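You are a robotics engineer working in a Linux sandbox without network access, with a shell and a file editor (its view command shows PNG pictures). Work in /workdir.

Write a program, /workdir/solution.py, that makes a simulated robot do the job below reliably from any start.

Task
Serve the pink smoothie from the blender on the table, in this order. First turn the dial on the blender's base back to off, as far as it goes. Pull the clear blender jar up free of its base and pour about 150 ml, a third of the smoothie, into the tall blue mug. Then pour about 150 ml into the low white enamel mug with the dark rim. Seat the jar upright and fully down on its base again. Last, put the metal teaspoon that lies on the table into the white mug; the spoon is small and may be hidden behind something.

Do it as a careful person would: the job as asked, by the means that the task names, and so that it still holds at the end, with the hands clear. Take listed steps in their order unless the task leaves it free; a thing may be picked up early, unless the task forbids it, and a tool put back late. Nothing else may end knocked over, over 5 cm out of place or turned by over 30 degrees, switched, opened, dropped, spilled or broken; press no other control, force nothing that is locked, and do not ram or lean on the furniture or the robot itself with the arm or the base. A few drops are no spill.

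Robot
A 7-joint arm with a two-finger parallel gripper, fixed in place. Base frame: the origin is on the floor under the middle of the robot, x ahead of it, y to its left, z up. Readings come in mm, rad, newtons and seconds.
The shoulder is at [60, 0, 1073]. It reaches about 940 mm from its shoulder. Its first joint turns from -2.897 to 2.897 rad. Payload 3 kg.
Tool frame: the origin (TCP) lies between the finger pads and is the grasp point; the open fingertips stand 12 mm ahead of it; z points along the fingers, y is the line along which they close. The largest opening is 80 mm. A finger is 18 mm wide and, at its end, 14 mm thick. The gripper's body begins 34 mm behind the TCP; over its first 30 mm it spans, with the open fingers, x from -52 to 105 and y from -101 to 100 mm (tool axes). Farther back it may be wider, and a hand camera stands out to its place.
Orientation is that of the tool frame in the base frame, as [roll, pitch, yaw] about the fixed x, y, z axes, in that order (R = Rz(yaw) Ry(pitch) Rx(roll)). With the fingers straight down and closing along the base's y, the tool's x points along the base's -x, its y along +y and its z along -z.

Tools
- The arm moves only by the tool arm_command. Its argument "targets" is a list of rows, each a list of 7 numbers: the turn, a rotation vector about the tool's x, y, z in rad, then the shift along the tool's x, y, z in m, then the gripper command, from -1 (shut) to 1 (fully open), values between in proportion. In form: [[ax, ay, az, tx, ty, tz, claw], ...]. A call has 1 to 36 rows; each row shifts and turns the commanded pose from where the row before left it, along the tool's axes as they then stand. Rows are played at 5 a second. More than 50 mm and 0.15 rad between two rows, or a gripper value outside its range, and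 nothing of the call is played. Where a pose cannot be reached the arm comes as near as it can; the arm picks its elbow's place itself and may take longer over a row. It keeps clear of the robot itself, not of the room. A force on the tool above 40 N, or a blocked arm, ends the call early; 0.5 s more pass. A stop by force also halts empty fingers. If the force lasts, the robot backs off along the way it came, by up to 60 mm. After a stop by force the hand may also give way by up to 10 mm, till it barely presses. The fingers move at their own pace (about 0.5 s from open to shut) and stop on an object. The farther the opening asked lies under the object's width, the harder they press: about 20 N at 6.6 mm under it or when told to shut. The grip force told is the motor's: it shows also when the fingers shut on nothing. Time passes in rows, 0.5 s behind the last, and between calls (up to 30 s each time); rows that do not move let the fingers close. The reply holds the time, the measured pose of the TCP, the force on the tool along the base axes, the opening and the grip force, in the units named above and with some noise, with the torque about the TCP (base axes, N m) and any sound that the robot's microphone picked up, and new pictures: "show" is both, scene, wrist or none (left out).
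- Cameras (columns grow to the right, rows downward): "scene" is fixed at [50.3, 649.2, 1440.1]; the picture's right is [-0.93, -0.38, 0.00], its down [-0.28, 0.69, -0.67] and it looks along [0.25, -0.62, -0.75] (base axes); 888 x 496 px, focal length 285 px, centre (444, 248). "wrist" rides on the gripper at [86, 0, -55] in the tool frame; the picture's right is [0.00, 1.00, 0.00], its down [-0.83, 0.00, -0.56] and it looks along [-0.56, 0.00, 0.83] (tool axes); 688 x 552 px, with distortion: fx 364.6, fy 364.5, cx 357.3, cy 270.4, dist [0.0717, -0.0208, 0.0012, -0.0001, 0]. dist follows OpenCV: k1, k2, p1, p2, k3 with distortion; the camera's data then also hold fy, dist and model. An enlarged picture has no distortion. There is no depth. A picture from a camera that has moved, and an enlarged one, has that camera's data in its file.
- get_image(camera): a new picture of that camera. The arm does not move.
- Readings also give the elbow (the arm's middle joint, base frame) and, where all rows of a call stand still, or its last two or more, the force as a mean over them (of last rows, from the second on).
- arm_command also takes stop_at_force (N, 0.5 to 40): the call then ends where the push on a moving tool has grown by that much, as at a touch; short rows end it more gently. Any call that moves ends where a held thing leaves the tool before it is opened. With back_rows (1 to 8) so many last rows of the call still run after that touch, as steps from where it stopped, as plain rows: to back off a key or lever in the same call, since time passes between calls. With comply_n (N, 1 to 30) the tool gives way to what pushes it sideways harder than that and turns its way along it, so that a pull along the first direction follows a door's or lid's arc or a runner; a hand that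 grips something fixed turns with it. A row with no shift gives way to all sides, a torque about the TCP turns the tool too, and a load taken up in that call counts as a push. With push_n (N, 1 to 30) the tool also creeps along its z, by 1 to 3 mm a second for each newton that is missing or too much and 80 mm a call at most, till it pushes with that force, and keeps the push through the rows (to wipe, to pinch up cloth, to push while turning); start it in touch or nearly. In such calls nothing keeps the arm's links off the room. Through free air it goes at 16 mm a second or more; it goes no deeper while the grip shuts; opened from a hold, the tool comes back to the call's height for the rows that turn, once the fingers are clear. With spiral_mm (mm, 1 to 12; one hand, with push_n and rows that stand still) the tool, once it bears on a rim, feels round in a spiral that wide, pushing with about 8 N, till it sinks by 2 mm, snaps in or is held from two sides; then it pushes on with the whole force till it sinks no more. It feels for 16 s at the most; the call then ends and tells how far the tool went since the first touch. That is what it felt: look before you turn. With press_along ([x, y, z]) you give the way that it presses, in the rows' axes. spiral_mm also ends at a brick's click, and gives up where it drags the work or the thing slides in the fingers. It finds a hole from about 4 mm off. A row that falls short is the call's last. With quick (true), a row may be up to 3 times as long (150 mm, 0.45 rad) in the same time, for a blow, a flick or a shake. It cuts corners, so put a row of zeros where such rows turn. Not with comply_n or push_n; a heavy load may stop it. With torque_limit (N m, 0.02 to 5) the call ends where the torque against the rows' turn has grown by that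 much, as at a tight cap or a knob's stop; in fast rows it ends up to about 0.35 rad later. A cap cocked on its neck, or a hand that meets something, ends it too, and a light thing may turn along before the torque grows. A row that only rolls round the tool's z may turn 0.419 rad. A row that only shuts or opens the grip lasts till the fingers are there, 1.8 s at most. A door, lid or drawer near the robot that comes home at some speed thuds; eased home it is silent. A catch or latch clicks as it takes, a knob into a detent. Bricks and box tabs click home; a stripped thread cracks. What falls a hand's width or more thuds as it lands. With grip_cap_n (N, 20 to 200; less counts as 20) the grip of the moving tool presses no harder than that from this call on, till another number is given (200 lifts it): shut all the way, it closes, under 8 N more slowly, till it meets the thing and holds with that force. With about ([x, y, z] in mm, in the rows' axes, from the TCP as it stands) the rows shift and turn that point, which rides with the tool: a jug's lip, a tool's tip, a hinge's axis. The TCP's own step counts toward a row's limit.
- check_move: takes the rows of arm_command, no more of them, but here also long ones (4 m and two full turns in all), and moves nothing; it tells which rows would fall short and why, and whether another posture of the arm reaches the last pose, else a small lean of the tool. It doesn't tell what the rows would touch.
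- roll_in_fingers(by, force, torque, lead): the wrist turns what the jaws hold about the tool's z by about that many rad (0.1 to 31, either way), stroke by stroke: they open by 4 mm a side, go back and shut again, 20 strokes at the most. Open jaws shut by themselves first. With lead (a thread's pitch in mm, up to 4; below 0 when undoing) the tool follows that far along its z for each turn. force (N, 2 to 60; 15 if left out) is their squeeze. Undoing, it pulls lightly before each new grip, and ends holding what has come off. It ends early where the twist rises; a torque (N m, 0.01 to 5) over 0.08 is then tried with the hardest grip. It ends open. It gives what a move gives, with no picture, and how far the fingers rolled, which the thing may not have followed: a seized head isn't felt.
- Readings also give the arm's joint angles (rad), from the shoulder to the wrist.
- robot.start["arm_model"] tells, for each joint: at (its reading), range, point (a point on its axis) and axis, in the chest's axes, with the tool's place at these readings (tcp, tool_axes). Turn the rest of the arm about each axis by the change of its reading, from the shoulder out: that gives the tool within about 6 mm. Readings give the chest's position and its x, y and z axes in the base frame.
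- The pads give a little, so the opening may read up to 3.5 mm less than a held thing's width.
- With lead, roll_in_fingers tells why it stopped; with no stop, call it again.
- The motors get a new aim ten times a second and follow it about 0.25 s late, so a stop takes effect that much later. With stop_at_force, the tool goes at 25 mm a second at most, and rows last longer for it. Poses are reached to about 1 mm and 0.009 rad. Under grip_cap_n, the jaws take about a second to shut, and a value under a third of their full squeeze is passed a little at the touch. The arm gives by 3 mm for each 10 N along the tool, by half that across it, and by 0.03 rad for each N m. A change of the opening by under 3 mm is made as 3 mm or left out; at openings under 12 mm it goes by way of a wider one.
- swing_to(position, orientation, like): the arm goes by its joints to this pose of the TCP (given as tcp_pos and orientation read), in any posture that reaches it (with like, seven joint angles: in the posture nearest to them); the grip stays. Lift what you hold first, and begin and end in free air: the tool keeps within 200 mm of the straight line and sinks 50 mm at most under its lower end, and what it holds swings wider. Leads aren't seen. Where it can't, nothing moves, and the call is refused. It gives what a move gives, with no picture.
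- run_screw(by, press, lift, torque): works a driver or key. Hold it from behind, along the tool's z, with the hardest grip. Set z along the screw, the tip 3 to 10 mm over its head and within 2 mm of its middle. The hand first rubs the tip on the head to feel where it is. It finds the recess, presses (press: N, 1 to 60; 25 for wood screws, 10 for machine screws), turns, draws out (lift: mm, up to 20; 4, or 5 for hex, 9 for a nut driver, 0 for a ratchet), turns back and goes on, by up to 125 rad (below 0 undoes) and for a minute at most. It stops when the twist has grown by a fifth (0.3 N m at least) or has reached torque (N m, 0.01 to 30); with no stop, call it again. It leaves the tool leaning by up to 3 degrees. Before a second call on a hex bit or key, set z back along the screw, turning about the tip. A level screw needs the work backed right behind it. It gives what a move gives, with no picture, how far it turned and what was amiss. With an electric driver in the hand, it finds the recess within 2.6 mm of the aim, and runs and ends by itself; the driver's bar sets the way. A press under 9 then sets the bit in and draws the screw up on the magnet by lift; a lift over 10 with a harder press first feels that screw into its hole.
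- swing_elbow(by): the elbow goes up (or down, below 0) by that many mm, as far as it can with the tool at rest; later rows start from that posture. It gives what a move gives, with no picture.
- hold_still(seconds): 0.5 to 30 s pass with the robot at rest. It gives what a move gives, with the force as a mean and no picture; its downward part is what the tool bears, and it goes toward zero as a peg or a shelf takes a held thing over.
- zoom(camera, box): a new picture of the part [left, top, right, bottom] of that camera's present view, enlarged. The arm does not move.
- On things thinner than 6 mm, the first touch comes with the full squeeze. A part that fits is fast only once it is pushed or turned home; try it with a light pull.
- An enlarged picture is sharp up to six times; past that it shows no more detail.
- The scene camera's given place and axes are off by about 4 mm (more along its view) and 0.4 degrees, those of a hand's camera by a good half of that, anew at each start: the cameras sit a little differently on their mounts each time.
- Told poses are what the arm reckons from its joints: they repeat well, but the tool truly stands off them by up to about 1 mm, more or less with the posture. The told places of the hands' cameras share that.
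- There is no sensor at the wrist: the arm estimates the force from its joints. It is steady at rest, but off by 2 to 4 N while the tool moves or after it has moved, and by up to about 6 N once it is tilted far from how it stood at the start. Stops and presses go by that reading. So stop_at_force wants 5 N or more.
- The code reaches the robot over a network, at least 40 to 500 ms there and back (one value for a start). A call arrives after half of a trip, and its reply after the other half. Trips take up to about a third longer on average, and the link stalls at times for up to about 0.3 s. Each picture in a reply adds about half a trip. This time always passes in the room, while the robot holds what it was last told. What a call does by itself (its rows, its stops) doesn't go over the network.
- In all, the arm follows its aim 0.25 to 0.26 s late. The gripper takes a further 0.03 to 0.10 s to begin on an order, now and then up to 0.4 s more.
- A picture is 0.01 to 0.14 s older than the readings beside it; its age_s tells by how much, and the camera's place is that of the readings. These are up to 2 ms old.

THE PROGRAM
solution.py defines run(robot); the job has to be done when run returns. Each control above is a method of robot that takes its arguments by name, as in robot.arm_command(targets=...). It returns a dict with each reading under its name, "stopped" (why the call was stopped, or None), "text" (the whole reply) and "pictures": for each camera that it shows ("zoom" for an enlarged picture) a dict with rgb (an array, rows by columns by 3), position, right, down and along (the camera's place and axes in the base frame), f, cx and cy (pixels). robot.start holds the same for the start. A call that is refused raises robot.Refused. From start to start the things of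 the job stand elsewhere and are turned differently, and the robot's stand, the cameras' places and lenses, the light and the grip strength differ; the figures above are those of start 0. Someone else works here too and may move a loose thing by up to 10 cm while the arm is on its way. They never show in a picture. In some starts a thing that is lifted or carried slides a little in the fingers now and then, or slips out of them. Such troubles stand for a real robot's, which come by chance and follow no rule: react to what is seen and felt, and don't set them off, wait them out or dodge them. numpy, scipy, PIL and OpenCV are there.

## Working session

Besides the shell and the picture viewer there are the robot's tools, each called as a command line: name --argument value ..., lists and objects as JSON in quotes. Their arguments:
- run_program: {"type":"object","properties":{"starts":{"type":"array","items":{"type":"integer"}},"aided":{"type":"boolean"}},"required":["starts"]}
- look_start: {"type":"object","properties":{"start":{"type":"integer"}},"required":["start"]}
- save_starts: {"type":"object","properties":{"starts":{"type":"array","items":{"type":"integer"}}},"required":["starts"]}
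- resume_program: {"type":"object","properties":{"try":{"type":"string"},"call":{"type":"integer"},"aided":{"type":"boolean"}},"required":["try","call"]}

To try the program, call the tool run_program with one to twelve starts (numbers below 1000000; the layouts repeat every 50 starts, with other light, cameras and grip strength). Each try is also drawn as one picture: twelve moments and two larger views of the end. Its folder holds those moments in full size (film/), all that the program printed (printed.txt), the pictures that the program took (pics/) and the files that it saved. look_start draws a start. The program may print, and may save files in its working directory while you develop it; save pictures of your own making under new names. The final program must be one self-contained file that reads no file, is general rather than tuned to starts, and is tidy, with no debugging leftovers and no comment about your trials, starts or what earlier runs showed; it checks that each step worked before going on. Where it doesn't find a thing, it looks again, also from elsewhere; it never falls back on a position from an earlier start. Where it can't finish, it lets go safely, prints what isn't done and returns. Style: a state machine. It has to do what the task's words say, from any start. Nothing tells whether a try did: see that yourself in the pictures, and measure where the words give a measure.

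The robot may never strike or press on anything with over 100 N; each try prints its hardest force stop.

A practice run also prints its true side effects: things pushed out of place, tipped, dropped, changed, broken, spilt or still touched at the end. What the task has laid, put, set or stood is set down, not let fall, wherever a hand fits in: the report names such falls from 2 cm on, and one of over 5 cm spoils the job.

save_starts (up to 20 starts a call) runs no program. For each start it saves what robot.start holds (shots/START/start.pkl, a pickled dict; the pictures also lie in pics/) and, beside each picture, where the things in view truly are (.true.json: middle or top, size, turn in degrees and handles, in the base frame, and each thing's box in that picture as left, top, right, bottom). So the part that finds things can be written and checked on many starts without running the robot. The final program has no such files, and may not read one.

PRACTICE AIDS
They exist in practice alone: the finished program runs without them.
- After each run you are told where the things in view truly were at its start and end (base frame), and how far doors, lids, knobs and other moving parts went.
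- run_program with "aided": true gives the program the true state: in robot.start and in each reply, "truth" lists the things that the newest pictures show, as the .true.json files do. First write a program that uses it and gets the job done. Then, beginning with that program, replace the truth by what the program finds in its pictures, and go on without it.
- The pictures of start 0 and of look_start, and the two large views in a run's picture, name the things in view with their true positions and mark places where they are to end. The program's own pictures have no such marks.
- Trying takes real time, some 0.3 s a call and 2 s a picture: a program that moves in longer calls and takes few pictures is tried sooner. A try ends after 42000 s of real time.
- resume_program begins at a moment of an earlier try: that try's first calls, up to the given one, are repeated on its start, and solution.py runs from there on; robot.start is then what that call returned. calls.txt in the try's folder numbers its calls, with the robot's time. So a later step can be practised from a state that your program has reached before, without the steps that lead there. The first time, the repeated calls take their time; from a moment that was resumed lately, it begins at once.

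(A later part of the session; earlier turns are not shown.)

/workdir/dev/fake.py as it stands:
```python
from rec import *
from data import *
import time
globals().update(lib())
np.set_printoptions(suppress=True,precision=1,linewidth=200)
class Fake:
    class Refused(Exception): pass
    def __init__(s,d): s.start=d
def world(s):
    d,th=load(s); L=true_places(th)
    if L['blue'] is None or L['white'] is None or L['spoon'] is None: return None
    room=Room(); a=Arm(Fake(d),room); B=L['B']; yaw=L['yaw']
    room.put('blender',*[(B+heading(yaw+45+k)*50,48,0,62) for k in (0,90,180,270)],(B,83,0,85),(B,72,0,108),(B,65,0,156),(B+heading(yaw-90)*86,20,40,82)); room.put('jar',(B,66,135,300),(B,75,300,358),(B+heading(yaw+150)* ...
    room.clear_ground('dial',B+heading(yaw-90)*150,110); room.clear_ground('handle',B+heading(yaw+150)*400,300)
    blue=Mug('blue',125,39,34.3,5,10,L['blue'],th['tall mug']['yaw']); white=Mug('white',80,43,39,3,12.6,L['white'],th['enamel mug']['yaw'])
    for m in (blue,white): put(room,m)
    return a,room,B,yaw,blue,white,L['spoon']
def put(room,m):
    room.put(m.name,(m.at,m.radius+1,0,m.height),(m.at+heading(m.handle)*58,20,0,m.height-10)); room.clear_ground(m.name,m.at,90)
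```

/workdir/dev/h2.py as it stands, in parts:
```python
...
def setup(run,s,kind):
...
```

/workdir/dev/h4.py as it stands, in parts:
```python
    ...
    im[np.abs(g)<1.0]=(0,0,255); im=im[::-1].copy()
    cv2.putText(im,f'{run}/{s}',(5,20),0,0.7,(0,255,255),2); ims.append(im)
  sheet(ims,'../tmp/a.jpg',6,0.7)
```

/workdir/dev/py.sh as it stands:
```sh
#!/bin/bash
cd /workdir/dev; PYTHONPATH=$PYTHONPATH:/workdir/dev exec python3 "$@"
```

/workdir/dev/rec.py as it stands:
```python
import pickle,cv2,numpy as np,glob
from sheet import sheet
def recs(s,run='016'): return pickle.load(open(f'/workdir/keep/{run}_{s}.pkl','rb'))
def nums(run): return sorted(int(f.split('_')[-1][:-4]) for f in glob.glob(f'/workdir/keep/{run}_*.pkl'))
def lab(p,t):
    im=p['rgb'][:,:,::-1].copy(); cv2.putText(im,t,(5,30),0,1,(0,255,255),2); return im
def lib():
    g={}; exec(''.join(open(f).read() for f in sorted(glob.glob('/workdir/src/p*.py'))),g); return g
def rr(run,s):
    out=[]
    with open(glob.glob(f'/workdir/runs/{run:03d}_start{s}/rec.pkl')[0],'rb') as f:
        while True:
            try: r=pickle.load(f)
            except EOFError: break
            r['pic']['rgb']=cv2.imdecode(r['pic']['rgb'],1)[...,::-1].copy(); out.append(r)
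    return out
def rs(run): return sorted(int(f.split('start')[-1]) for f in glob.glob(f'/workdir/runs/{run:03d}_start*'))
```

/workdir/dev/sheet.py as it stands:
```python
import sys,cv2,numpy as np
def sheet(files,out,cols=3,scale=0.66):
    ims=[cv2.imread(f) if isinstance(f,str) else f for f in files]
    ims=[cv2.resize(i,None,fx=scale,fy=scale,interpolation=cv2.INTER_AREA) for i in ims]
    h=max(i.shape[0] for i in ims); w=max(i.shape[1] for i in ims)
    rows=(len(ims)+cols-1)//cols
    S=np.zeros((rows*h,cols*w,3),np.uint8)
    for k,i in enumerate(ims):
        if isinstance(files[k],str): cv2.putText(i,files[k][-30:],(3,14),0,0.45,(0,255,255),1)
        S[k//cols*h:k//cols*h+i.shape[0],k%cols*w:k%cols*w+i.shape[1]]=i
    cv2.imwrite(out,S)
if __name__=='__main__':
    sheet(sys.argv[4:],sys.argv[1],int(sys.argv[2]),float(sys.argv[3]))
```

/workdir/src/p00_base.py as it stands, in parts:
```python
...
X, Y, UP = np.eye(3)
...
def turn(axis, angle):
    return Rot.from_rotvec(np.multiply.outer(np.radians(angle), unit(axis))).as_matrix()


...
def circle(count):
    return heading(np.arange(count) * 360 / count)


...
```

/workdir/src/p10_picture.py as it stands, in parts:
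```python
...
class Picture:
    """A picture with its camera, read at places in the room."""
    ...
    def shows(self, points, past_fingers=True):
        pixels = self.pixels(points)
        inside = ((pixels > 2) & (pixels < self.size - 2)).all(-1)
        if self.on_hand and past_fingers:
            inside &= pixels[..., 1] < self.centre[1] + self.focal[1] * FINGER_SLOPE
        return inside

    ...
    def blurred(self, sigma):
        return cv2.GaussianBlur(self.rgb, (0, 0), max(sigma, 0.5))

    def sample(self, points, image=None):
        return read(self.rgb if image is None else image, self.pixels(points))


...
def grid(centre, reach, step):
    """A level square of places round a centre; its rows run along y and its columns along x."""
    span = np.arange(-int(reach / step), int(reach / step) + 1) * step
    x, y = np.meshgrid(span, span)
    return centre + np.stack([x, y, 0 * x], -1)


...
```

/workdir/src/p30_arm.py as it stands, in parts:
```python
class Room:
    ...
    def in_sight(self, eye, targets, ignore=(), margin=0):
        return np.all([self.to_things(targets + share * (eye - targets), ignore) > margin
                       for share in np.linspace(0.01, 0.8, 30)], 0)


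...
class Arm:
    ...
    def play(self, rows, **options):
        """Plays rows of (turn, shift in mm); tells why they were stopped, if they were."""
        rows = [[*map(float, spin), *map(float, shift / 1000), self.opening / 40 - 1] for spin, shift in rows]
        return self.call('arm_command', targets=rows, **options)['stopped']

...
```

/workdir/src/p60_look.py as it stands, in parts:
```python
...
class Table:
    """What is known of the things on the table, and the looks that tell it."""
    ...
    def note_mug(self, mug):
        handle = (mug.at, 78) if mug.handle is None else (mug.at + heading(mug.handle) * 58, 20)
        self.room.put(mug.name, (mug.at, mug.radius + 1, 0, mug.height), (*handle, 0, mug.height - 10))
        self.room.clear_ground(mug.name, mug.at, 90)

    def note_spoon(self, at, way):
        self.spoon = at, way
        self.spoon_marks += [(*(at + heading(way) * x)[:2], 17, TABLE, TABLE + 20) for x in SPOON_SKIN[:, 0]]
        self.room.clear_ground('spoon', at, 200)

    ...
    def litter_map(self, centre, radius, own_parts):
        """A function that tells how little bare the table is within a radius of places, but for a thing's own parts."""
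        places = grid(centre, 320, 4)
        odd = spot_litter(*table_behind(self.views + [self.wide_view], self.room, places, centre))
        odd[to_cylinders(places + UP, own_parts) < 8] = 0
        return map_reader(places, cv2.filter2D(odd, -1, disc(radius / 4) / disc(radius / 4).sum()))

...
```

```bash
cd /workdir; s(){ sed -e 's/np.float64(\([-0-9]*\.[0-9]\)[0-9]*)/\1/g' -e 's/array(\(\[[^]]*\]\))/\1/g' -e 's/,  */, /g' -e 's/\[  */[/g' -e 's/, 760\. *\]/]/g' -e 's/ real[0-9]* cpu[0-9.]*//' -e 's/arm_command/ac/' | grep -v -E "get_image|zoom|spot_mug" | cut -c1-150; }; sed -n '/CYCLE 6/,$p' runs/030_start3004/log.txt | s | head -70
```

```text
   > CYCLE 6 (-50, 20) (-50, 0, -1) low 7.3 7.3 None
  #217 ac t513.7 rows8 p[215.  290.1 802.3] F[0.8 -1.1  0. ] w7.3
  #218 ac t515.2 rows5 p[216.3 288.3 773.9] F[-0.4 -0.9 -0.7] w7.3
  #219 ac t516.4 rows2 p[216.2 288.2 774. ] F[0.5 -1.1 -0.4] w28.3
  #220 ac t519.7 rows8 p[216.6 288.4 921.7] F[-0.1  0.5  0.5] w28.3
== CHECK_SPOON 519.7
== PICK_SPOON 519.7
  #221 swing_to t521.7 qerr 0.01
  #222 swing_to t523.1 qerr 0.01
   > look_at_spoon (True, [265.7, 290.7], ([254.7, 293.2], 2.8), [0.7, 2.2, 0. ])
  #226 swing_to t535.7 qerr 0.03
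  #227 REFUSED swing_to it found no way there; nothing moved
  #228 swing_to t537.3 qerr 0.02
  #229 REFUSED swing_to it found no way there; nothing moved
  #230 REFUSED swing_to it found no way there; nothing moved
  #231 swing_to t538.9 qerr 0.02
  #232 REFUSED swing_to it found no way there; nothing moved
  #233 REFUSED swing_to it found no way there; nothing moved
  #234 REFUSED swing_to it found no way there; nothing moved
  #235 REFUSED swing_to it found no way there; nothing moved
  #236 REFUSED swing_to it found no way there; nothing moved
  #237 swing_to t541.8 qerr 0.04
  #238 swing_to t544.0 qerr 0.02
  #239 swing_to t546.3 qerr 0.20
  #240 swing_to t548.8 qerr 0.04
  #241 ac t554.3 rows4 p[218.4 290.9 802.8] F[0.5  1.1 -1.8] w28.3
  #242 ac t555.9 rows1 p[218.  291.7 778.2] F[0.4  1.  -1.5] w28.3
  #243 ac t557.4 rows4 p[218.1 291.5 773. ] F[0.6 -0.2 -0.7] w28.3
   > touch 0.2
  #244 ac t558.1 rows1 p[218.  291.5 774. ] F[0.5 -0.4 -1.6] w28.3
  #245 ac t559.3 rows2 p[217.9 291.5 773.9] F[0.7 -0.4 -1.6] w7.0
   > CLOSED (-35, 200) 7.0 37.9
  #246 ac t560.7 rows7 p[217.8 290.8 802.2] F[0.1 -1.4 -0.7] w0.0 STOP stopped in row 5: the held thing left the tool; the commanded pose is now the m
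  #247 ac t562.1 rows4 p[217.8 291.8 777.3] F[0.9  1.1 -0.2] w0.0
  #248 ac t563.3 rows2 p[217.8 291.7 777.4] F[0.9  1.  -0.3] w30.0
  #249 ac t566.5 rows13 p[218.1 289.9 923.6] F[1.3 -2.3 -0.5] w30.0
PICK_SPOON: the spoon does not lie flat between the fingers
== PICK_SPOON 566.5
  #250 swing_to t568.6 qerr 0.04
   > look_at_spoon (True, [254.7, 293.2], ([245.4, 293.3], 0.7), [-1.6, -0.7, 0. ])
  #254 swing_to t580.5 qerr 0.03
  #255 ac t585.9 rows4 p[208.  292.6 802.9] F[0.4  0.  -1.4] w30.0
  #256 ac t587.5 rows1 p[209.7 292.9 778.7] F[0.2 -0.3 -1.6] w30.0
  #257 ac t588.9 rows4 p[208.3 293.  773. ] F[2.8  0.2 -0.3] w30.0
   > touch 0.5
  #258 ac t589.8 rows1 p[208.  293.1 773.8] F[2.2  0.2 -0.4] w30.0
  #259 ac t590.7 rows2 p[207.6 293.1 774.5] F[0.8 -3.1  8.1] w1.7 STOP stopped in row 1: the force on the tool passed its limit at 40 N (the readings 
   > CLOSED (-35, 200) 1.7 0.1
  #260 ac t592.0 rows1 p[208.3 293.4 776.6] F[1.8 -1.2  0.1] w0.0
  #261 ac t593.2 rows2 p[208.3 293.4 776.6] F[1.7 -1.2  0.1] w30.0
  #262 ac t596.4 rows13 p[208.9 293.1 924.2] F[-0.2 -1.1 -2.2] w30.0
PICK_SPOON: the spoon does not lie flat between the fingers
== PICK_SPOON 596.4
  #263 swing_to t598.5 qerr 0.01
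   > look_at_spoon (True, [245.4, 293.3], ([244.7, 296. ], 359.5), [-2.3, -0. , 0. ])
  #267 swing_to t610.4 qerr 0.05
  #268 ac t615.8 rows4 p[190.9 296.4 803.8] F[1.8 -0.1 -1.4] w30.0
  #269 ac t617.4 rows1 p[191.8 296.2 779.4] F[2.4 -1.5 -0.8] w30.0
  #270 ac t618.8 rows4 p[191.9 296.2 774. ] F[1.8 -2.6  0.4] w30.0
   > touch 0.5
  #271 ac t619.6 rows1 p[191.7 296.1 774.7] F[1.7 -2.2  0.3] w30.0
  #272 ac t620.8 rows2 p[191.8 296.1 774.7] F[1.7 -2.3  0.5] w0.0
   > CLOSED (-35, 200) 0.0 30.0
  #273 ac t621.6 rows1 p[191.5 296.1 777.1] F[1.7 -2.7  0.3] w0.0
  #274 ac t622.8 rows2 p[191.6 296.1 777.1] F[1.6 -2.6  0.3] w30.0
  #275 ac t626.0 rows13 p[190.9 296.4 925. ] F[1.2 -1.6 -1.2] w30.0
PICK_SPOON: the spoon does not lie flat between the fingers
== PICK_SPOON 626.0
  #276 swing_to t627.8 qerr 0.03
   > look_at_spoon (True, [244.7, 296. ], ([245.3, 296. ], -0.3), [-1.7, -0. , 0. ])
```

```bash
cd /workdir; s(){ sed -e 's/np.float64(\([-0-9]*\.[0-9]\)[0-9]*)/\1/g' -e 's/array(\(\[[^]]*\]\))/\1/g' -e 's/,  */, /g' -e 's/\[  */[/g' -e 's/, 760\. *\]/]/g' -e 's/ real[0-9]* cpu[0-9.]*//' -e 's/arm_command/ac/' | grep -v -E "get_image|zoom|spot_mug" | cut -c1-150; }; sed -n '/CYCLE 4/,$p' runs/030_start3031/log.txt | s | head -42; echo ------; sed -n '/CYCLE 1/,$p' runs/030_start3001/log.txt | s | grep -v swing_to | head -75
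```

```text
   > CYCLE 4 (-27, 200) (-27, 16, -1) low 6.7 6.3 None
  #159 ac t404.2 rows8 p[234.6 465.4 803.5] F[0.9  0.4 -0.1] w6.3
  #160 ac t406.0 rows5 p[233.7 465.7 776.4] F[0.5 -0.5  0.8] w6.3
  #161 ac t407.3 rows2 p[233.8 465.6 776.4] F[0.6 -0.3  0.4] w28.5
  #162 ac t409.6 rows8 p[233.5 465.1 923.4] F[1.  0.6 0. ] w28.5
== CHECK_SPOON 409.6
== PICK_SPOON 409.6
  #163 swing_to t412.1 qerr 0.04
  #164 swing_to t414.5 qerr 0.10
   > look_at_spoon (True, [262.2, 476.3], ([259.1, 478.2], 22.0), [0.1, 1.2, 0. ])
  #168 swing_to t429.8 qerr 0.05
  #169 ac t435.3 rows5 p[209.9 457.1 804. ] F[0.9 -0.4  0.4] w28.5
  #170 ac t437.0 rows1 p[209.8 458.2 779.1] F[1.6 0.3 1.7] w28.5
  #171 ac t438.5 rows4 p[209.4 458.5 774.4] F[1.5 0.7 0.9] w28.5
   > touch 0.6
  #172 ac t439.4 rows1 p[209.3 458.4 774.4] F[1.6 0.7 0.8] w28.5
  #173 ac t440.4 rows2 p[209.2 458.4 775.8] F[1.2 1.1 1. ] w5.9 STOP stopped in row 1: the force on the tool passed its limit at 40 N (the readings ar
   > CLOSED (-50, 200) 5.9 0.1
  #174 ac t442.5 rows7 p[209.5 458.1 803.9] F[0.2 0.1 0.8] w0.0
  #175 ac t444.1 rows4 p[209.  458.3 776.5] F[1.7 -0.1  0.4] w0.0
  #176 ac t445.4 rows2 p[209.  458.3 777.2] F[0.9 0.4 1.1] w30.0
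  #177 ac t448.7 rows13 p[210.1 459.4 923.7] F[1.5 -0.4  0.2] w30.0
PICK_SPOON: the spoon does not lie flat between the fingers
== PICK_SPOON 448.7
  #178 swing_to t450.3 qerr 0.03
   > look_at_spoon (True, [259.1, 478.2], ([230.8, 496.3], 36.8), [-0.2, 0.3, 0. ])
  #182 swing_to t464.6 qerr 0.03
  #183 ac t470.1 rows4 p[187.7 464.9 804.4] F[1.7 -0.7  0.7] w30.0
  #184 ac t471.9 rows1 p[188.  464.8 779.3] F[1.4 -0.2  1.5] w30.0
  #185 ac t473.4 rows4 p[188.2 464.5 774. ] F[0.6 0.4 0.8] w30.0
   > touch 0.2
  #186 ac t474.3 rows1 p[188.2 464.5 774.1] F[0.6 0.3 1. ] w30.0
  #187 ac t475.6 rows2 p[188.2 464.5 774.4] F[1.  0.3 0.3] w0.0
   > CLOSED (-50, 200) 0.0 30.4
  #188 ac t476.5 rows1 p[188.2 464.7 776.8] F[0.9 -0.1  0.3] w0.0
  #189 ac t477.8 rows2 p[188.2 464.6 776.8] F[0.9 0.3 0.4] w30.0
  #190 ac t481.1 rows13 p[187.4 464.  924.5] F[1.2 -1.4  0.8] w30.0
PICK_SPOON: the spoon does not lie flat between the fingers
== PICK_SPOON 481.1
  #191 swing_to t482.6 qerr 0.01
   > look_at_spoon (True, [230.8, 496.3], ([229.3, 495.4], 35.7), [-1.7, -0.6, 0. ])
  #195 swing_to t494.9 qerr 0.03
------
   > CYCLE 1 (-50, 200) (-50, 16, 1) low 8.2 8.2 None
  #99 ac t259.0 rows8 p[245.1 352.1 803.3] F[1.2 -0.2  1.7] w8.2
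  #100 ac t260.9 rows5 p[245.1 352.9 776. ] F[0.2 0.  3.2] w8.2
  #101 ac t262.4 rows2 p[245.2 352.8 776.1] F[0.4 -0.1  2.8] w28.1
  #102 ac t264.8 rows8 p[245.2 351.4 924.7] F[0.4 0.6 0.9] w28.1
== CHECK_SPOON 264.8
== PICK_SPOON 264.8
   > look_at_spoon (True, [298.1, 345.5], ([298.6, 347.3], 353.6), [-0.4, 0.3, 0. ])
  #108 ac t291.6 rows4 p[245.6 352.9 803.5] F[0.5 0.2 1.1] w31.0
  #109 ac t293.4 rows1 p[245.8 353.7 779.5] F[0.9 -0.6  2.2] w31.0
  #110 ac t295.1 rows4 p[245.6 353.5 774.2] F[0.9 -0.8  1.2] w31.0
   > touch 0.4
  #111 ac t296.1 rows1 p[245.6 353.5 774.3] F[0.8 -0.9  1.3] w31.0
  #112 ac t299.1 rows6 p[246.  353.5 774.8] F[0.9 -1.1  0.5] w0.0
   > CLOSED (-50, 20) 0.0 5.6
  #113 ac t300.2 rows1 p[245.3 353.2 777.9] F[1.1 -0.9  1. ] w0.0
  #114 ac t301.7 rows2 p[245.4 353.2 777.9] F[1.1 -0.9  0.8] w30.0
  #115 ac t305.1 rows13 p[245.4 352.  923.2] F[1.9 -0.6  1.6] w30.0
PICK_SPOON: the spoon does not lie flat between the fingers
== PICK_SPOON 305.1
   > look_at_spoon (True, [298.6, 347.3], ([300.4, 283.7], 350.4), [-0.6, 0.7, 0. ])
  #121 ac t330.1 rows4 p[249.7 293.4 803.2] F[0.6 -0.7  1.1] w30.0
  #122 ac t332.0 rows1 p[249.2 292.4 778.1] F[0.5 -0.7  1.4] w30.0
  #123 ac t334.1 rows4 p[249.6 291.8 773.5] F[1.3 -1.2  2. ] w30.0 STOP stopped in row 4: the force on the tool changed by as much as was asked; the c
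   > touch 0.6
  #124 ac t335.2 rows1 p[249.7 291.8 774.2] F[0.6 -1.7  2.1] w30.0
  #125 ac t338.2 rows6 p[249.7 291.8 773.9] F[1.1 -0.3  1.7] w7.9
   > CLOSED (-50, 20) 7.9 27.0
  #126 ac t340.5 rows7 p[249.4 291.9 803. ] F[0.9 -0.5  0.2] w7.9
  #127 ac t343.2 rows7 p[249.5 292.4 923.7] F[0.2 0.6 1.7] w0.3 | heard: thud STOP stopped in row 7: the held thing left the tool; the commanded pose 
   > pick (True, (-50, 8, 1), 0.3)
== PLACE_SPOON 343.2
  #128 ac t348.7 rows21 p[323.5 531.5 983.2] F[2.8 -0.9  2.2] w0.3
  #129 ac t353.7 rows21 p[248.4 292.9 923.4] F[0.7 0.  1.3] w0.3
   > CYCLE 2 (-50, 20) (-50, 8, 1) low 0.3 0.3 None
  #130 ac t355.2 rows2 p[248.5 292.9 923.4] F[1.  -0.1  1.4] w28.4
  #131 ac t356.2 rows1 p[249.4 292.2 922.5] F[0.  -0.6  1.7] w28.4
== CHECK_SPOON 356.2
== PICK_SPOON 356.2
   > look_at_spoon (True, [300.4, 283.7], ([288.2, 278.6], 346.7), [6.2, -1.4, 0. ])
  #137 ac t385.1 rows5 p[244.  289.1 804.2] F[0.8 -0.9  0.6] w28.4
  #138 ac t386.9 rows1 p[243.5 288.2 778.4] F[0.3 -0.6 -0.3] w28.4
  #139 ac t388.3 rows3 p[244.8 289.3 774.3] F[0.7 0.1 0.7] w28.4
   > touch 0.9
  #140 ac t389.4 rows1 p[244.7 289.3 774.4] F[0.6 0.1 0.5] w28.4
  #141 ac t390.9 rows2 p[244.4 289.1 775. ] F[1.  -1.   0.1] w7.6
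   > CLOSED (-42, 200) 7.6 35.6
  #142 ac t393.1 rows7 p[243.9 288.4 803.7] F[0.3 0.  1.1] w7.6
  #143 ac t395.3 rows7 p[244.4 289.6 923.7] F[0.  -0.2  0.6] w7.6
   > pick (True, (-42, 16, 1), 7.6)
== PLACE_SPOON 395.3
  #144 ac t402.4 rows30 p[356.5 571.2 978. ] F[1.1 -0.4  0.8] w7.3
  #145 ac t409.3 rows30 p[243.7 288.9 923.6] F[0.8 -1.1  1.3] w7.3
   > CYCLE 3 (-42, 200) (-42, 16, 1) low 7.6 7.3 None
  #146 ac t411.6 rows7 p[244.6 289.  803.1] F[1.6 0.1 0.8] w7.3
  #147 ac t413.6 rows5 p[244.5 290.3 777.2] F[1.3 -1.9  1.2] w7.3
  #148 ac t415.1 rows2 p[244.4 290.3 777.1] F[0.9 -1.9  0.5] w28.1
  #149 ac t417.7 rows8 p[244.1 287.6 924.4] F[0.6 -0.1  0.8] w28.1
== CHECK_SPOON 417.7
== PICK_SPOON 417.7
   > look_at_spoon (True, [288.2, 278.6], ([278. , 282.5], 347.2), [4. , -0.5, 0. ])
  #155 ac t438.2 rows5 p[246.1 290.3 805.4] F[0.9 -0.1  0.7] w28.1
  #156 ac t440.1 rows1 p[246.2 289.6 779.7] F[1.1 -0.5  1.4] w28.1
  #157 ac t441.8 rows4 p[245.7 289.2 775.3] F[1.  -0.3  1.5] w28.1
   > touch 0.7
  #158 ac t442.9 rows1 p[245.7 289.3 774.9] F[1.  -1.7  2.5] w28.4
  #159 ac t444.3 rows2 p[245.6 289.4 775.1] F[0.1 -2.1  1.8] w7.3
   > CLOSED (-27, 200) 7.3 35.6
  #160 ac t445.9 rows7 p[245.5 289.7 805.3] F[1.6 -0.8  0.1] w0.0 STOP stopped in row 5: the held thing left the tool; the commanded pose is now the m
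  #161 ac t447.6 rows4 p[245.7 289.8 778.6] F[1.3 -0.7  0.8] w0.0
  #162 ac t449.0 rows2 p[246.2 289.  778. ] F[0.7 -0.6  2.4] w30.0
  #163 ac t452.5 rows13 p[245.3 289.2 924.7] F[1.4 0.1 0.8] w30.0
PICK_SPOON: the spoon does not lie flat between the fingers
== PICK_SPOON 452.5
   > look_at_spoon (False, [278. , 282.5], ([278. , 282.5], 347.2), [13. , 9.5, 0. ])
```

```bash
cd /workdir; grep -E "zoom.*look_at_spoon" runs/030_start3001/log.txt | awk '{print $1}' | tr '\n' ' '; echo; cat > dev/h12.py <<'E'
from rec import *
import sys
globals().update(lib())
ims=[]
for c in sys.argv[1:]:
    run,s,ns=c.split(':'); R=rr(int(run),int(s))
    for n in map(int,ns.split(',')):
        r=[r for r in R if r['n']==n][0]; t=r['truth'].get('coffee spoon'); print(s,n,t and {k:t[k] for k in t if k not in('box','name')})
        ims.append(lab(r['pic'],f'{s}#{n}'))
sheet(ims,'../tmp/a.jpg',4,0.5)
E
grep -E "zoom.*look_at_spoon" runs/030_start3031/log.txt | awk '{print $1}' | tr '\n' ' '; echo;  grep -E "zoom.*look_at_spoon" runs/030_start3004/log.txt | awk '{print $1}' | tr '\n' ' '
```

```text
#69 #70 #87 #88 #105 #106 #118 #119 #134 #135 #152 #153 #166 #167 #168 #171 #172 #173 #177 #178 #179 #190 #191 #192 #196 #197 #198 #201 #202 #203 #221 #222 #223 #227 #228 #229 #232 #233 #234 #238 #239 #240 #243 #244 #245 #249 #250 #251 #254 #255 #256 #265 #266 #267 #271 #272 #273 #277 #278 #279 #297 #298 #299 #303 #304 #305 #309 #310 #311 #314 #315 #316 #320 #321 #322 
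#73 #74 #91 #92 #109 #110 #127 #128 #145 #146 #166 #167 #180 #181 #193 #194 #206 #207 #220 #221 #234 #235 #247 #248 #251 #252 #264 #265 #279 #280 #292 #293 #305 #306 #318 #319 #332 #333 #345 #346 #356 #357 #369 #370 #382 #383 #395 #396 #408 #409 
#72 #73 #91 #92 #109 #110 #127 #128 #146 #147 #164 #165 #197 #198 #224 #225 #252 #253 #265 #266 #278 #279 #291 #292 
```

```bash
cd /workdir; dev/py.sh h12.py 30:3001:119,135,153,166,167 30:3031:167,181 30:3004:253
```

```text
3001 119 {'centre': [301.0, 283.0, 767.0], 'size': [140.0, 29.0, 14.0], 'yaw': -10.0, 'tilt': 13, 'foot_top_z': [757.0, 778.0], 'handles': [[282.0, 286.0, 767.0]]}
3001 135 {'centre': [282.0, 280.0, 768.0], 'size': [140.0, 29.0, 14.0], 'yaw': -13.0, 'tilt': 176, 'foot_top_z': [757.0, 779.0], 'handles': [[263.0, 285.0, 769.0]]}
3001 153 {'centre': [274.0, 283.0, 768.0], 'size': [140.0, 29.0, 14.0], 'yaw': -13.0, 'tilt': 176, 'foot_top_z': [757.0, 779.0], 'handles': [[255.0, 288.0, 769.0]]}
3001 166 {'centre': [265.0, 273.0, 765.0], 'size': [140.0, 29.0, 14.0], 'yaw': -11.0, 'tilt': 149, 'foot_top_z': [743.0, 787.0], 'handles': [[246.0, 276.0, 763.0]]}
3001 167 {'centre': [265.0, 273.0, 765.0], 'size': [140.0, 29.0, 14.0], 'yaw': -11.0, 'tilt': 149, 'foot_top_z': [743.0, 787.0], 'handles': [[246.0, 276.0, 763.0]]}
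3031 167 {'centre': [259.0, 477.0, 767.0], 'size': [140.0, 29.0, 14.0], 'yaw': 20.0, 'tilt': 13, 'foot_top_z': [757.0, 777.0], 'handles': [[241.0, 470.0, 766.0]]}
3031 181 {'centre': [231.0, 496.0, 763.0], 'size': [140.0, 29.0, 14.0], 'yaw': 35.0, 'tilt': 13, 'foot_top_z': [748.0, 779.0], 'handles': [[215.0, 485.0, 762.0]]}
3004 253 {'centre': [247.0, 294.0, 766.0], 'size': [140.0, 29.0, 14.0], 'yaw': 1.0, 'tilt': 3, 'foot_top_z': [756.0, 776.0], 'handles': [[227.0, 293.0, 765.0]]}
```

View /workdir/tmp/a.jpg

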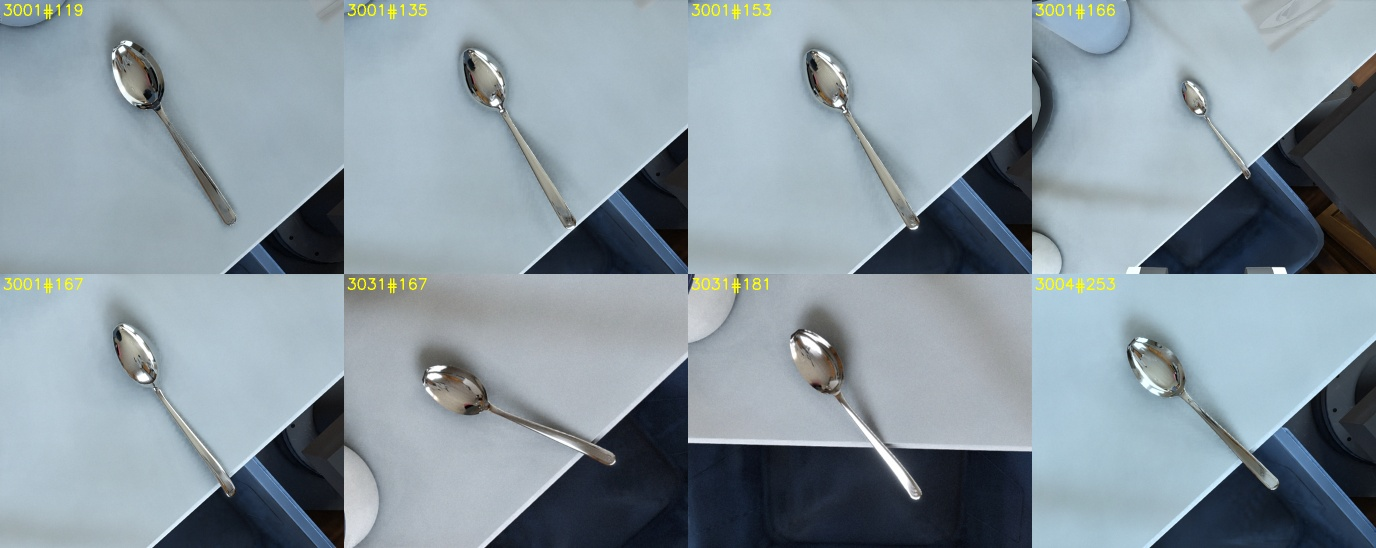

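```bash
cd /workdir; s(){ sed -e 's/np.float64(\([-0-9]*\.[0-9]\)[0-9]*)/\1/g' -e 's/array(\(\[[^]]*\]\))/\1/g' -e 's/,  */, /g' -e 's/\[  */[/g' -e 's/, 760\. *\]/]/g' -e 's/ real[0-9]* cpu[0-9.]*//' -e 's/arm_command/ac/' | grep -v -E "get_image|zoom|spot_mug" | cut -c1-150; }; dev/py.sh - <<'E'
from rec import *
last=None
for r in rr(30,3015):
    t=r['truth'].get('tall mug'); s=r['truth'].get('coffee spoon')
    if t and (t['centre'],t['yaw'])!=last: print(r['n'],r['state'],t['centre'],t['yaw'],s and s['centre'],r['mugs']['blue'][:2]); last=(t['centre'],t['yaw'])
E
sed -n '/== PICK_SPOON/,/CYCLE 4/p' runs/030_start3015/log.txt | s | grep -v -E "swing_to|touch" | awk 'NR<=28 || /look_at|CYCLE|STOP/'
```

```text
1 find_blender [285.0, 261.0, 823.0] 5.0 [384.0, 256.0, 767.0] (None, None)
63 pick_spoon [273.0, 185.0, 823.0] -38.0 [392.0, 139.0, 767.0] (array([265.3975421 , 258.13901776, 760.        ]), np.float64(5.5))
83 pick_spoon [272.0, 185.0, 823.0] -39.0 [390.0, 139.0, 767.0] (array([265.3975421 , 258.13901776, 760.        ]), np.float64(5.5))
103 pick_spoon [271.0, 184.0, 823.0] -40.0 [389.0, 140.0, 767.0] (array([265.3975421 , 258.13901776, 760.        ]), np.float64(5.5))
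123 pick_spoon [269.0, 184.0, 823.0] -41.0 [388.0, 141.0, 767.0] (array([265.3975421 , 258.13901776, 760.        ]), np.float64(5.5))
141 pick_spoon [268.0, 190.0, 823.0] -33.0 [387.0, 141.0, 767.0] (array([265.3975421 , 258.13901776, 760.        ]), np.float64(5.5))
150 pick_spoon [268.0, 190.0, 823.0] -34.0 [387.0, 141.0, 767.0] (array([265.3975421 , 258.13901776, 760.        ]), np.float64(5.5))
166 pick_spoon [265.0, 191.0, 823.0] -33.0 [386.0, 142.0, 767.0] (array([265.3975421 , 258.13901776, 760.        ]), np.float64(5.5))
182 pick_spoon [264.0, 190.0, 823.0] -34.0 [384.0, 142.0, 767.0] (array([265.3975421 , 258.13901776, 760.        ]), np.float64(5.5))
200 pick_spoon [262.0, 190.0, 823.0] -34.0 [383.0, 141.0, 767.0] (array([265.3975421 , 258.13901776, 760.        ]), np.float64(5.5))
213 place_spoon [261.0, 189.0, 823.0] -36.0 [356.0, 646.0, 852.0] (array([265.3975421 , 258.13901776, 760.        ]), np.float64(5.5))
== PICK_SPOON 62.2
   > look_at_spoon (True, [388.9, 252.8], ([383.1, 253.6], 260.8), [-0.9, -2.4, 0. ])
  #38 ac t113.0 rows5 p[391.6 304.9 802.7] F[-1.2 -0.5  0.2] w30.0
  #39 ac t114.9 rows1 p[391.3 305.1 778. ] F[-1.  -0.3  0.8] w30.0
  #40 ac t116.7 rows4 p[391.1 303.7 773.8] F[-0.5 -1.   3.3] w30.0
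  #41 ac t117.7 rows1 p[391.1 303.8 773.8] F[0.3 0.  0.2] w30.0
  #42 ac t119.3 rows2 p[391.1 303.8 773.8] F[0.4 0.1 0.3] w0.0
   > CLOSED (-35, 200) 0.0 17.4
  #43 ac t120.3 rows1 p[390.8 303.7 776.8] F[0.1 -0.1 -1. ] w0.0
  #44 ac t121.8 rows2 p[390.9 303.7 776.8] F[0.3 -0.3 -0.9] w30.0
  #45 ac t125.3 rows13 p[391.2 304.5 923.8] F[-0.8  0.1 -0.8] w30.0
PICK_SPOON: the spoon does not lie flat between the fingers
== PICK_SPOON 125.3
   > look_at_spoon (True, [383.1, 253.6], ([351.2, 298.4], 259.1), [0.2, -0.6, 0. ])
   > pick (False, None, 30.0)
== DRAG_SPOON 130.4
   > go_over (46.5, None, ([351.2, 298.4], 259.1), None)
   > go_over (0, None, ([351.2, 298.4], 259.1), None)
   > go_over (-25, None, ([351.2, 298.4], 259.1), None)
   > go_over (-50, [40., -160., 0.], ([391.2, 138.4], 259.1), 0.0)
  #55 ac t170.7 rows2 p[360.9 347.9 885.1] F[-0.3 -0.7  0.9] w0.0
  #56 ac t175.3 rows4 p[361.  347.  791.3] F[-0.9 -0.1  0.9] w0.0
  #57 ac t178.4 rows11 p[360.2 347.  776.4] F[-0.1 -1.   2.2] w0.0
  #58 ac t179.4 rows1 p[361.1 347.8 775.7] F[-1.1 -1.9  5.1] w0.0
  #59 ac t187.0 rows6 p[400.2 189.4 775.7] F[-2.5  4.7 11.2] w0.0
  #60 ac t189.1 rows6 p[399.8 187.1 882. ] F[0.  -1.  -0.7] w0.0
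== PICK_SPOON 189.1
   > look_at_spoon (True, [391.2, 138.4], ([390.4, 138.4], 261.3), [-1.6, -0.6, 0. ])
   > CYCLE 0 (-35, 200) (-20, 16, -1) low 6.5 6.5 None
   > look_at_spoon (True, [390.4, 138.4], ([388.8, 138.4], 261.6), [-1.2, -0.6, 0. ])
   > CYCLE 1 (-50, 200) (-50, 0, -1) low 8.5 8.5 None
   > look_at_spoon (True, [388.8, 138.4], ([387.2, 138.1], 261.8), [-1.8, -1.9, 0. ])
   > CYCLE 2 (-50, 20) (-50, 0, -1) low 8.2 8.2 None
   > look_at_spoon (True, [387.2, 138.1], ([386.4, 140.3], 261.9), [-1.6, -0.7, 0. ])
   > CYCLE 3 (-42, 200) (-42, 8, 1) low 8.0 8.0 None
   > look_at_spoon (True, [386.4, 140.3], ([385.2, 140.5], 262.4), [-1.8, -0.5, 0. ])
  #146 ac t438.4 rows5 p[388.1 165.  828.1] F[-0.8  1.8  1.7] w31.0 STOP stopped in row 5: the force on the tool changed by as much as was asked; the 
   > look_at_spoon (True, [385.2, 140.5], ([384.9, 140.4], 262.4), [-2.1, -0.6, 0. ])
   > CYCLE 4 (-27, 200) (-35, 8, 1) nolow 7.2 7.2 None
   > look_at_spoon (True, [384.9, 140.4], ([383.5, 140.6], 262.5), [-2.5, -1.4, 0. ])
   > CYCLE 5 (-50, 200) (-35, 8, 1) nolow 7.2 7.2 None
   > look_at_spoon (True, [383.5, 140.6], ([382.3, 141. ], 262.9), [-1.7, -1. , 0. ])
   > CYCLE 6 (-50, 20) (-35, 8, 1) low 7.2 7.2 None
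   > look_at_spoon (True, [382.3, 141. ], ([380.6, 139.7], 263.4), [-2.4, -1.3, 0. ])
   > look_at_mug (True, 'white', [346.4, 645.6], [346.3, 645.8], 90.5, [0.3, -0.2, 0. ])
```

```bash
cd /workdir; cat > dev/h13.py <<'E'
from h2 import *
def setup2(run,s,n):
    R=[r for r in rr(run,s) if r['n']<=n]
    a,room,B,yaw,blue,white,sp=world(s%50)
    t=Table(a); t.blender=B; t.blue,t.white=blue,white; t.mugs=blue,white
    P=lambda r:Picture(r['pic'],mount_error=r['mount'])
    w=[r for r in R if 'look_at_spoon' in r['who'] and r['pic'].get('dist') is not None][-1]
    t.wide_view=P(w); t.views=[P(r) for r in R if 'overviews' in r['who']][-3:]
    for m in t.mugs:
        m.at,m.handle=w['mugs'][m.name][:2]; t.note_mug(m)
    for r in R:
        if 'look_at_spoon' in r['who'] and r['pic'].get('dist') is not None and 'coffee spoon' in r['truth']:
            sp=r['truth']['coffee spoon']; t.note_spoon(np.r_[sp['centre'][:2],760.],sp['yaw'])
    return a,room,B,yaw,t
if __name__=='__main__':
    a,room,B,yaw,t=setup2(30,3015,52)
    c=t.spoon[0]; G=grid(c,320,1); ims=[]
    for p in [t.wide_view]+t.views: ims.append(p.sample(G)[::-1,:,::-1].clip(0,255).astype(np.uint8).copy())
    o=t.litter_map(c,20,t.spoon_marks)(G); ims.append(np.dstack([o*255]*3)[::-1].astype(np.uint8).copy())
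    r=[r for r in rr(30,3015) if r['n']>=63][0]; ims.append(Picture(r['pic'],mount_error=r['mount']).sample(G)[::-1,:,::-1].clip(0,255).astype(np.uint8).copy())
    W=np.array([[254,-50],[387,-68],[419,149],[284,168]])-c[:2]
    for im in ims: cv2.polylines(im,[np.int32(W*[1,-1]+320)],True,(0,0,255),1)
    sheet(ims,'../tmp/a.jpg',3,0.75)
E
dev/py.sh h13.py
```

```text
(no output)
```

View /workdir/tmp/a.jpg

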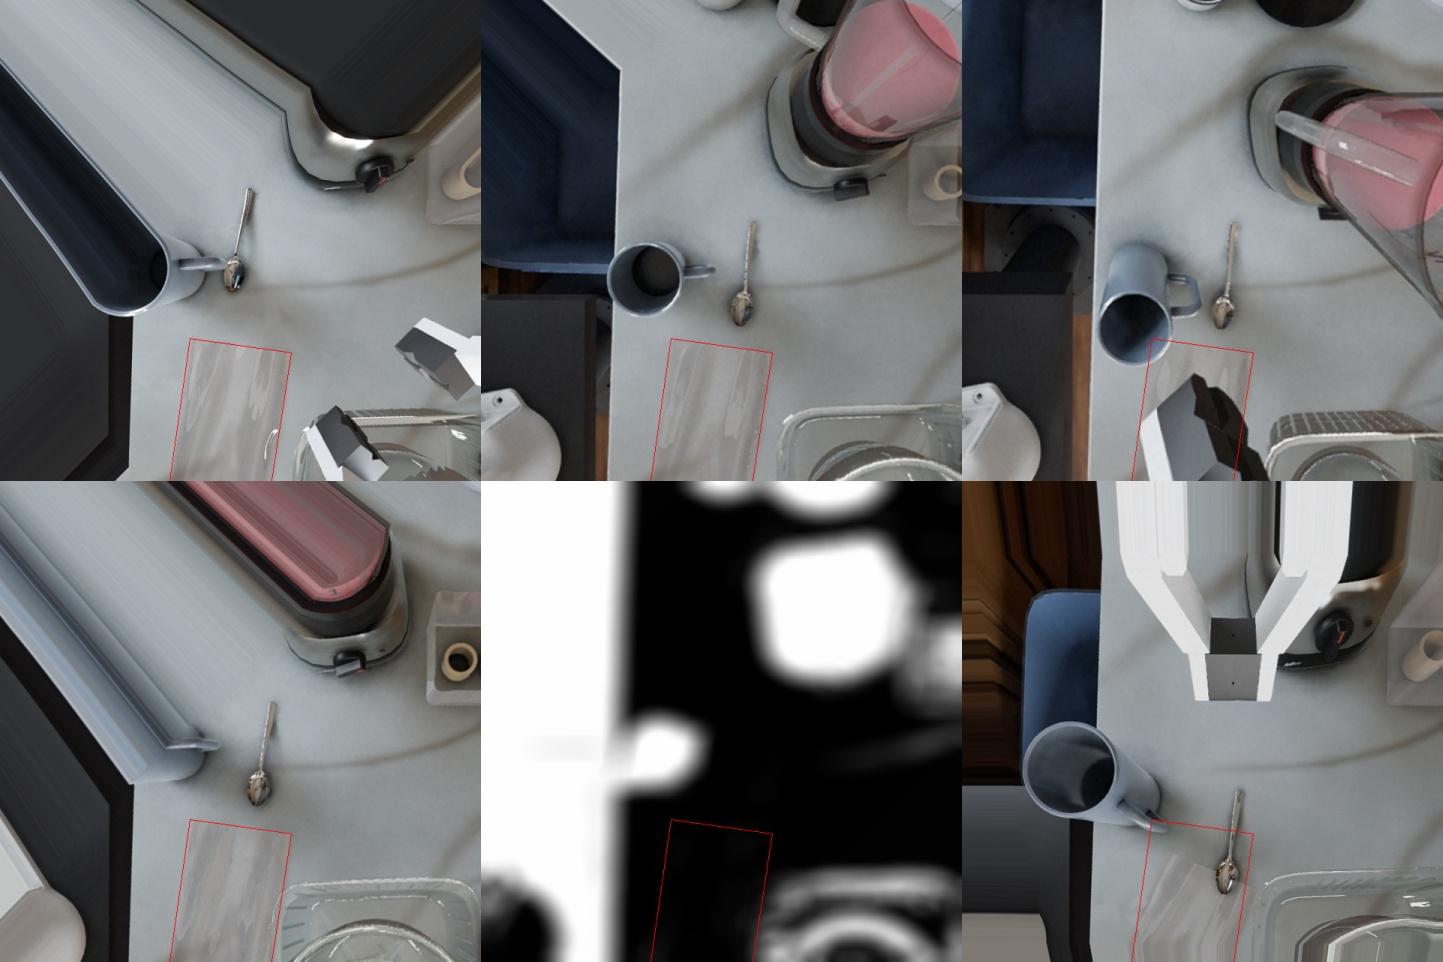

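```bash
cd /workdir; cat > dev/h14.py <<'E'
from h2 import *
ims=[]
cases=[(30,s) for s in rs(30)]+[(29,2029),(29,2030),(29,3013),(29,3014),(29,3033),(28,2006)]
for run,s in cases:
    a,room,B,yaw,t,rec=setup(run,s,'spoon')
    Rm=turn(UP,yaw-8); c=B+Rm@[-120,-230,0]; G=c+grid(0*UP,320,4)@Rm.T
    near=np.r_[rec['truth']['coffee spoon']['centre'][:2],760.]
    tot=np.zeros(G.shape[:2]); n=tot+0.01
    for p in t.views+[t.wide_view]:
        around=near+circle(48)*np.array([70,100,130])[:,None,None]; around=around[p.shows(around)]
        if len(around)<=40: continue
        col=np.log(p.blurred(2)+12); hue=col[...,0]-2*col[...,1]+col[...,2]
        seen=p.shows(G)&room.in_sight(p.eye,G,margin=5)
        h=p.sample(G,hue)-np.median(p.sample(around,hue))
        tot+=h*seen; n+=seen
    h=tot/n; im=cv2.applyColorMap(np.uint8(np.clip(128+h*1500,0,255)),cv2.COLORMAP_JET); im[n<0.5]=0
    im=cv2.resize(im[::-1],None,fx=2,fy=2); cv2.putText(im,f'{run}/{s}',(5,20),0,0.7,(255,255,255),2); ims.append(im)
sheet(ims,'../tmp/a.jpg',6,0.75)
E
dev/py.sh h14.py
```

```text
(no output)
```

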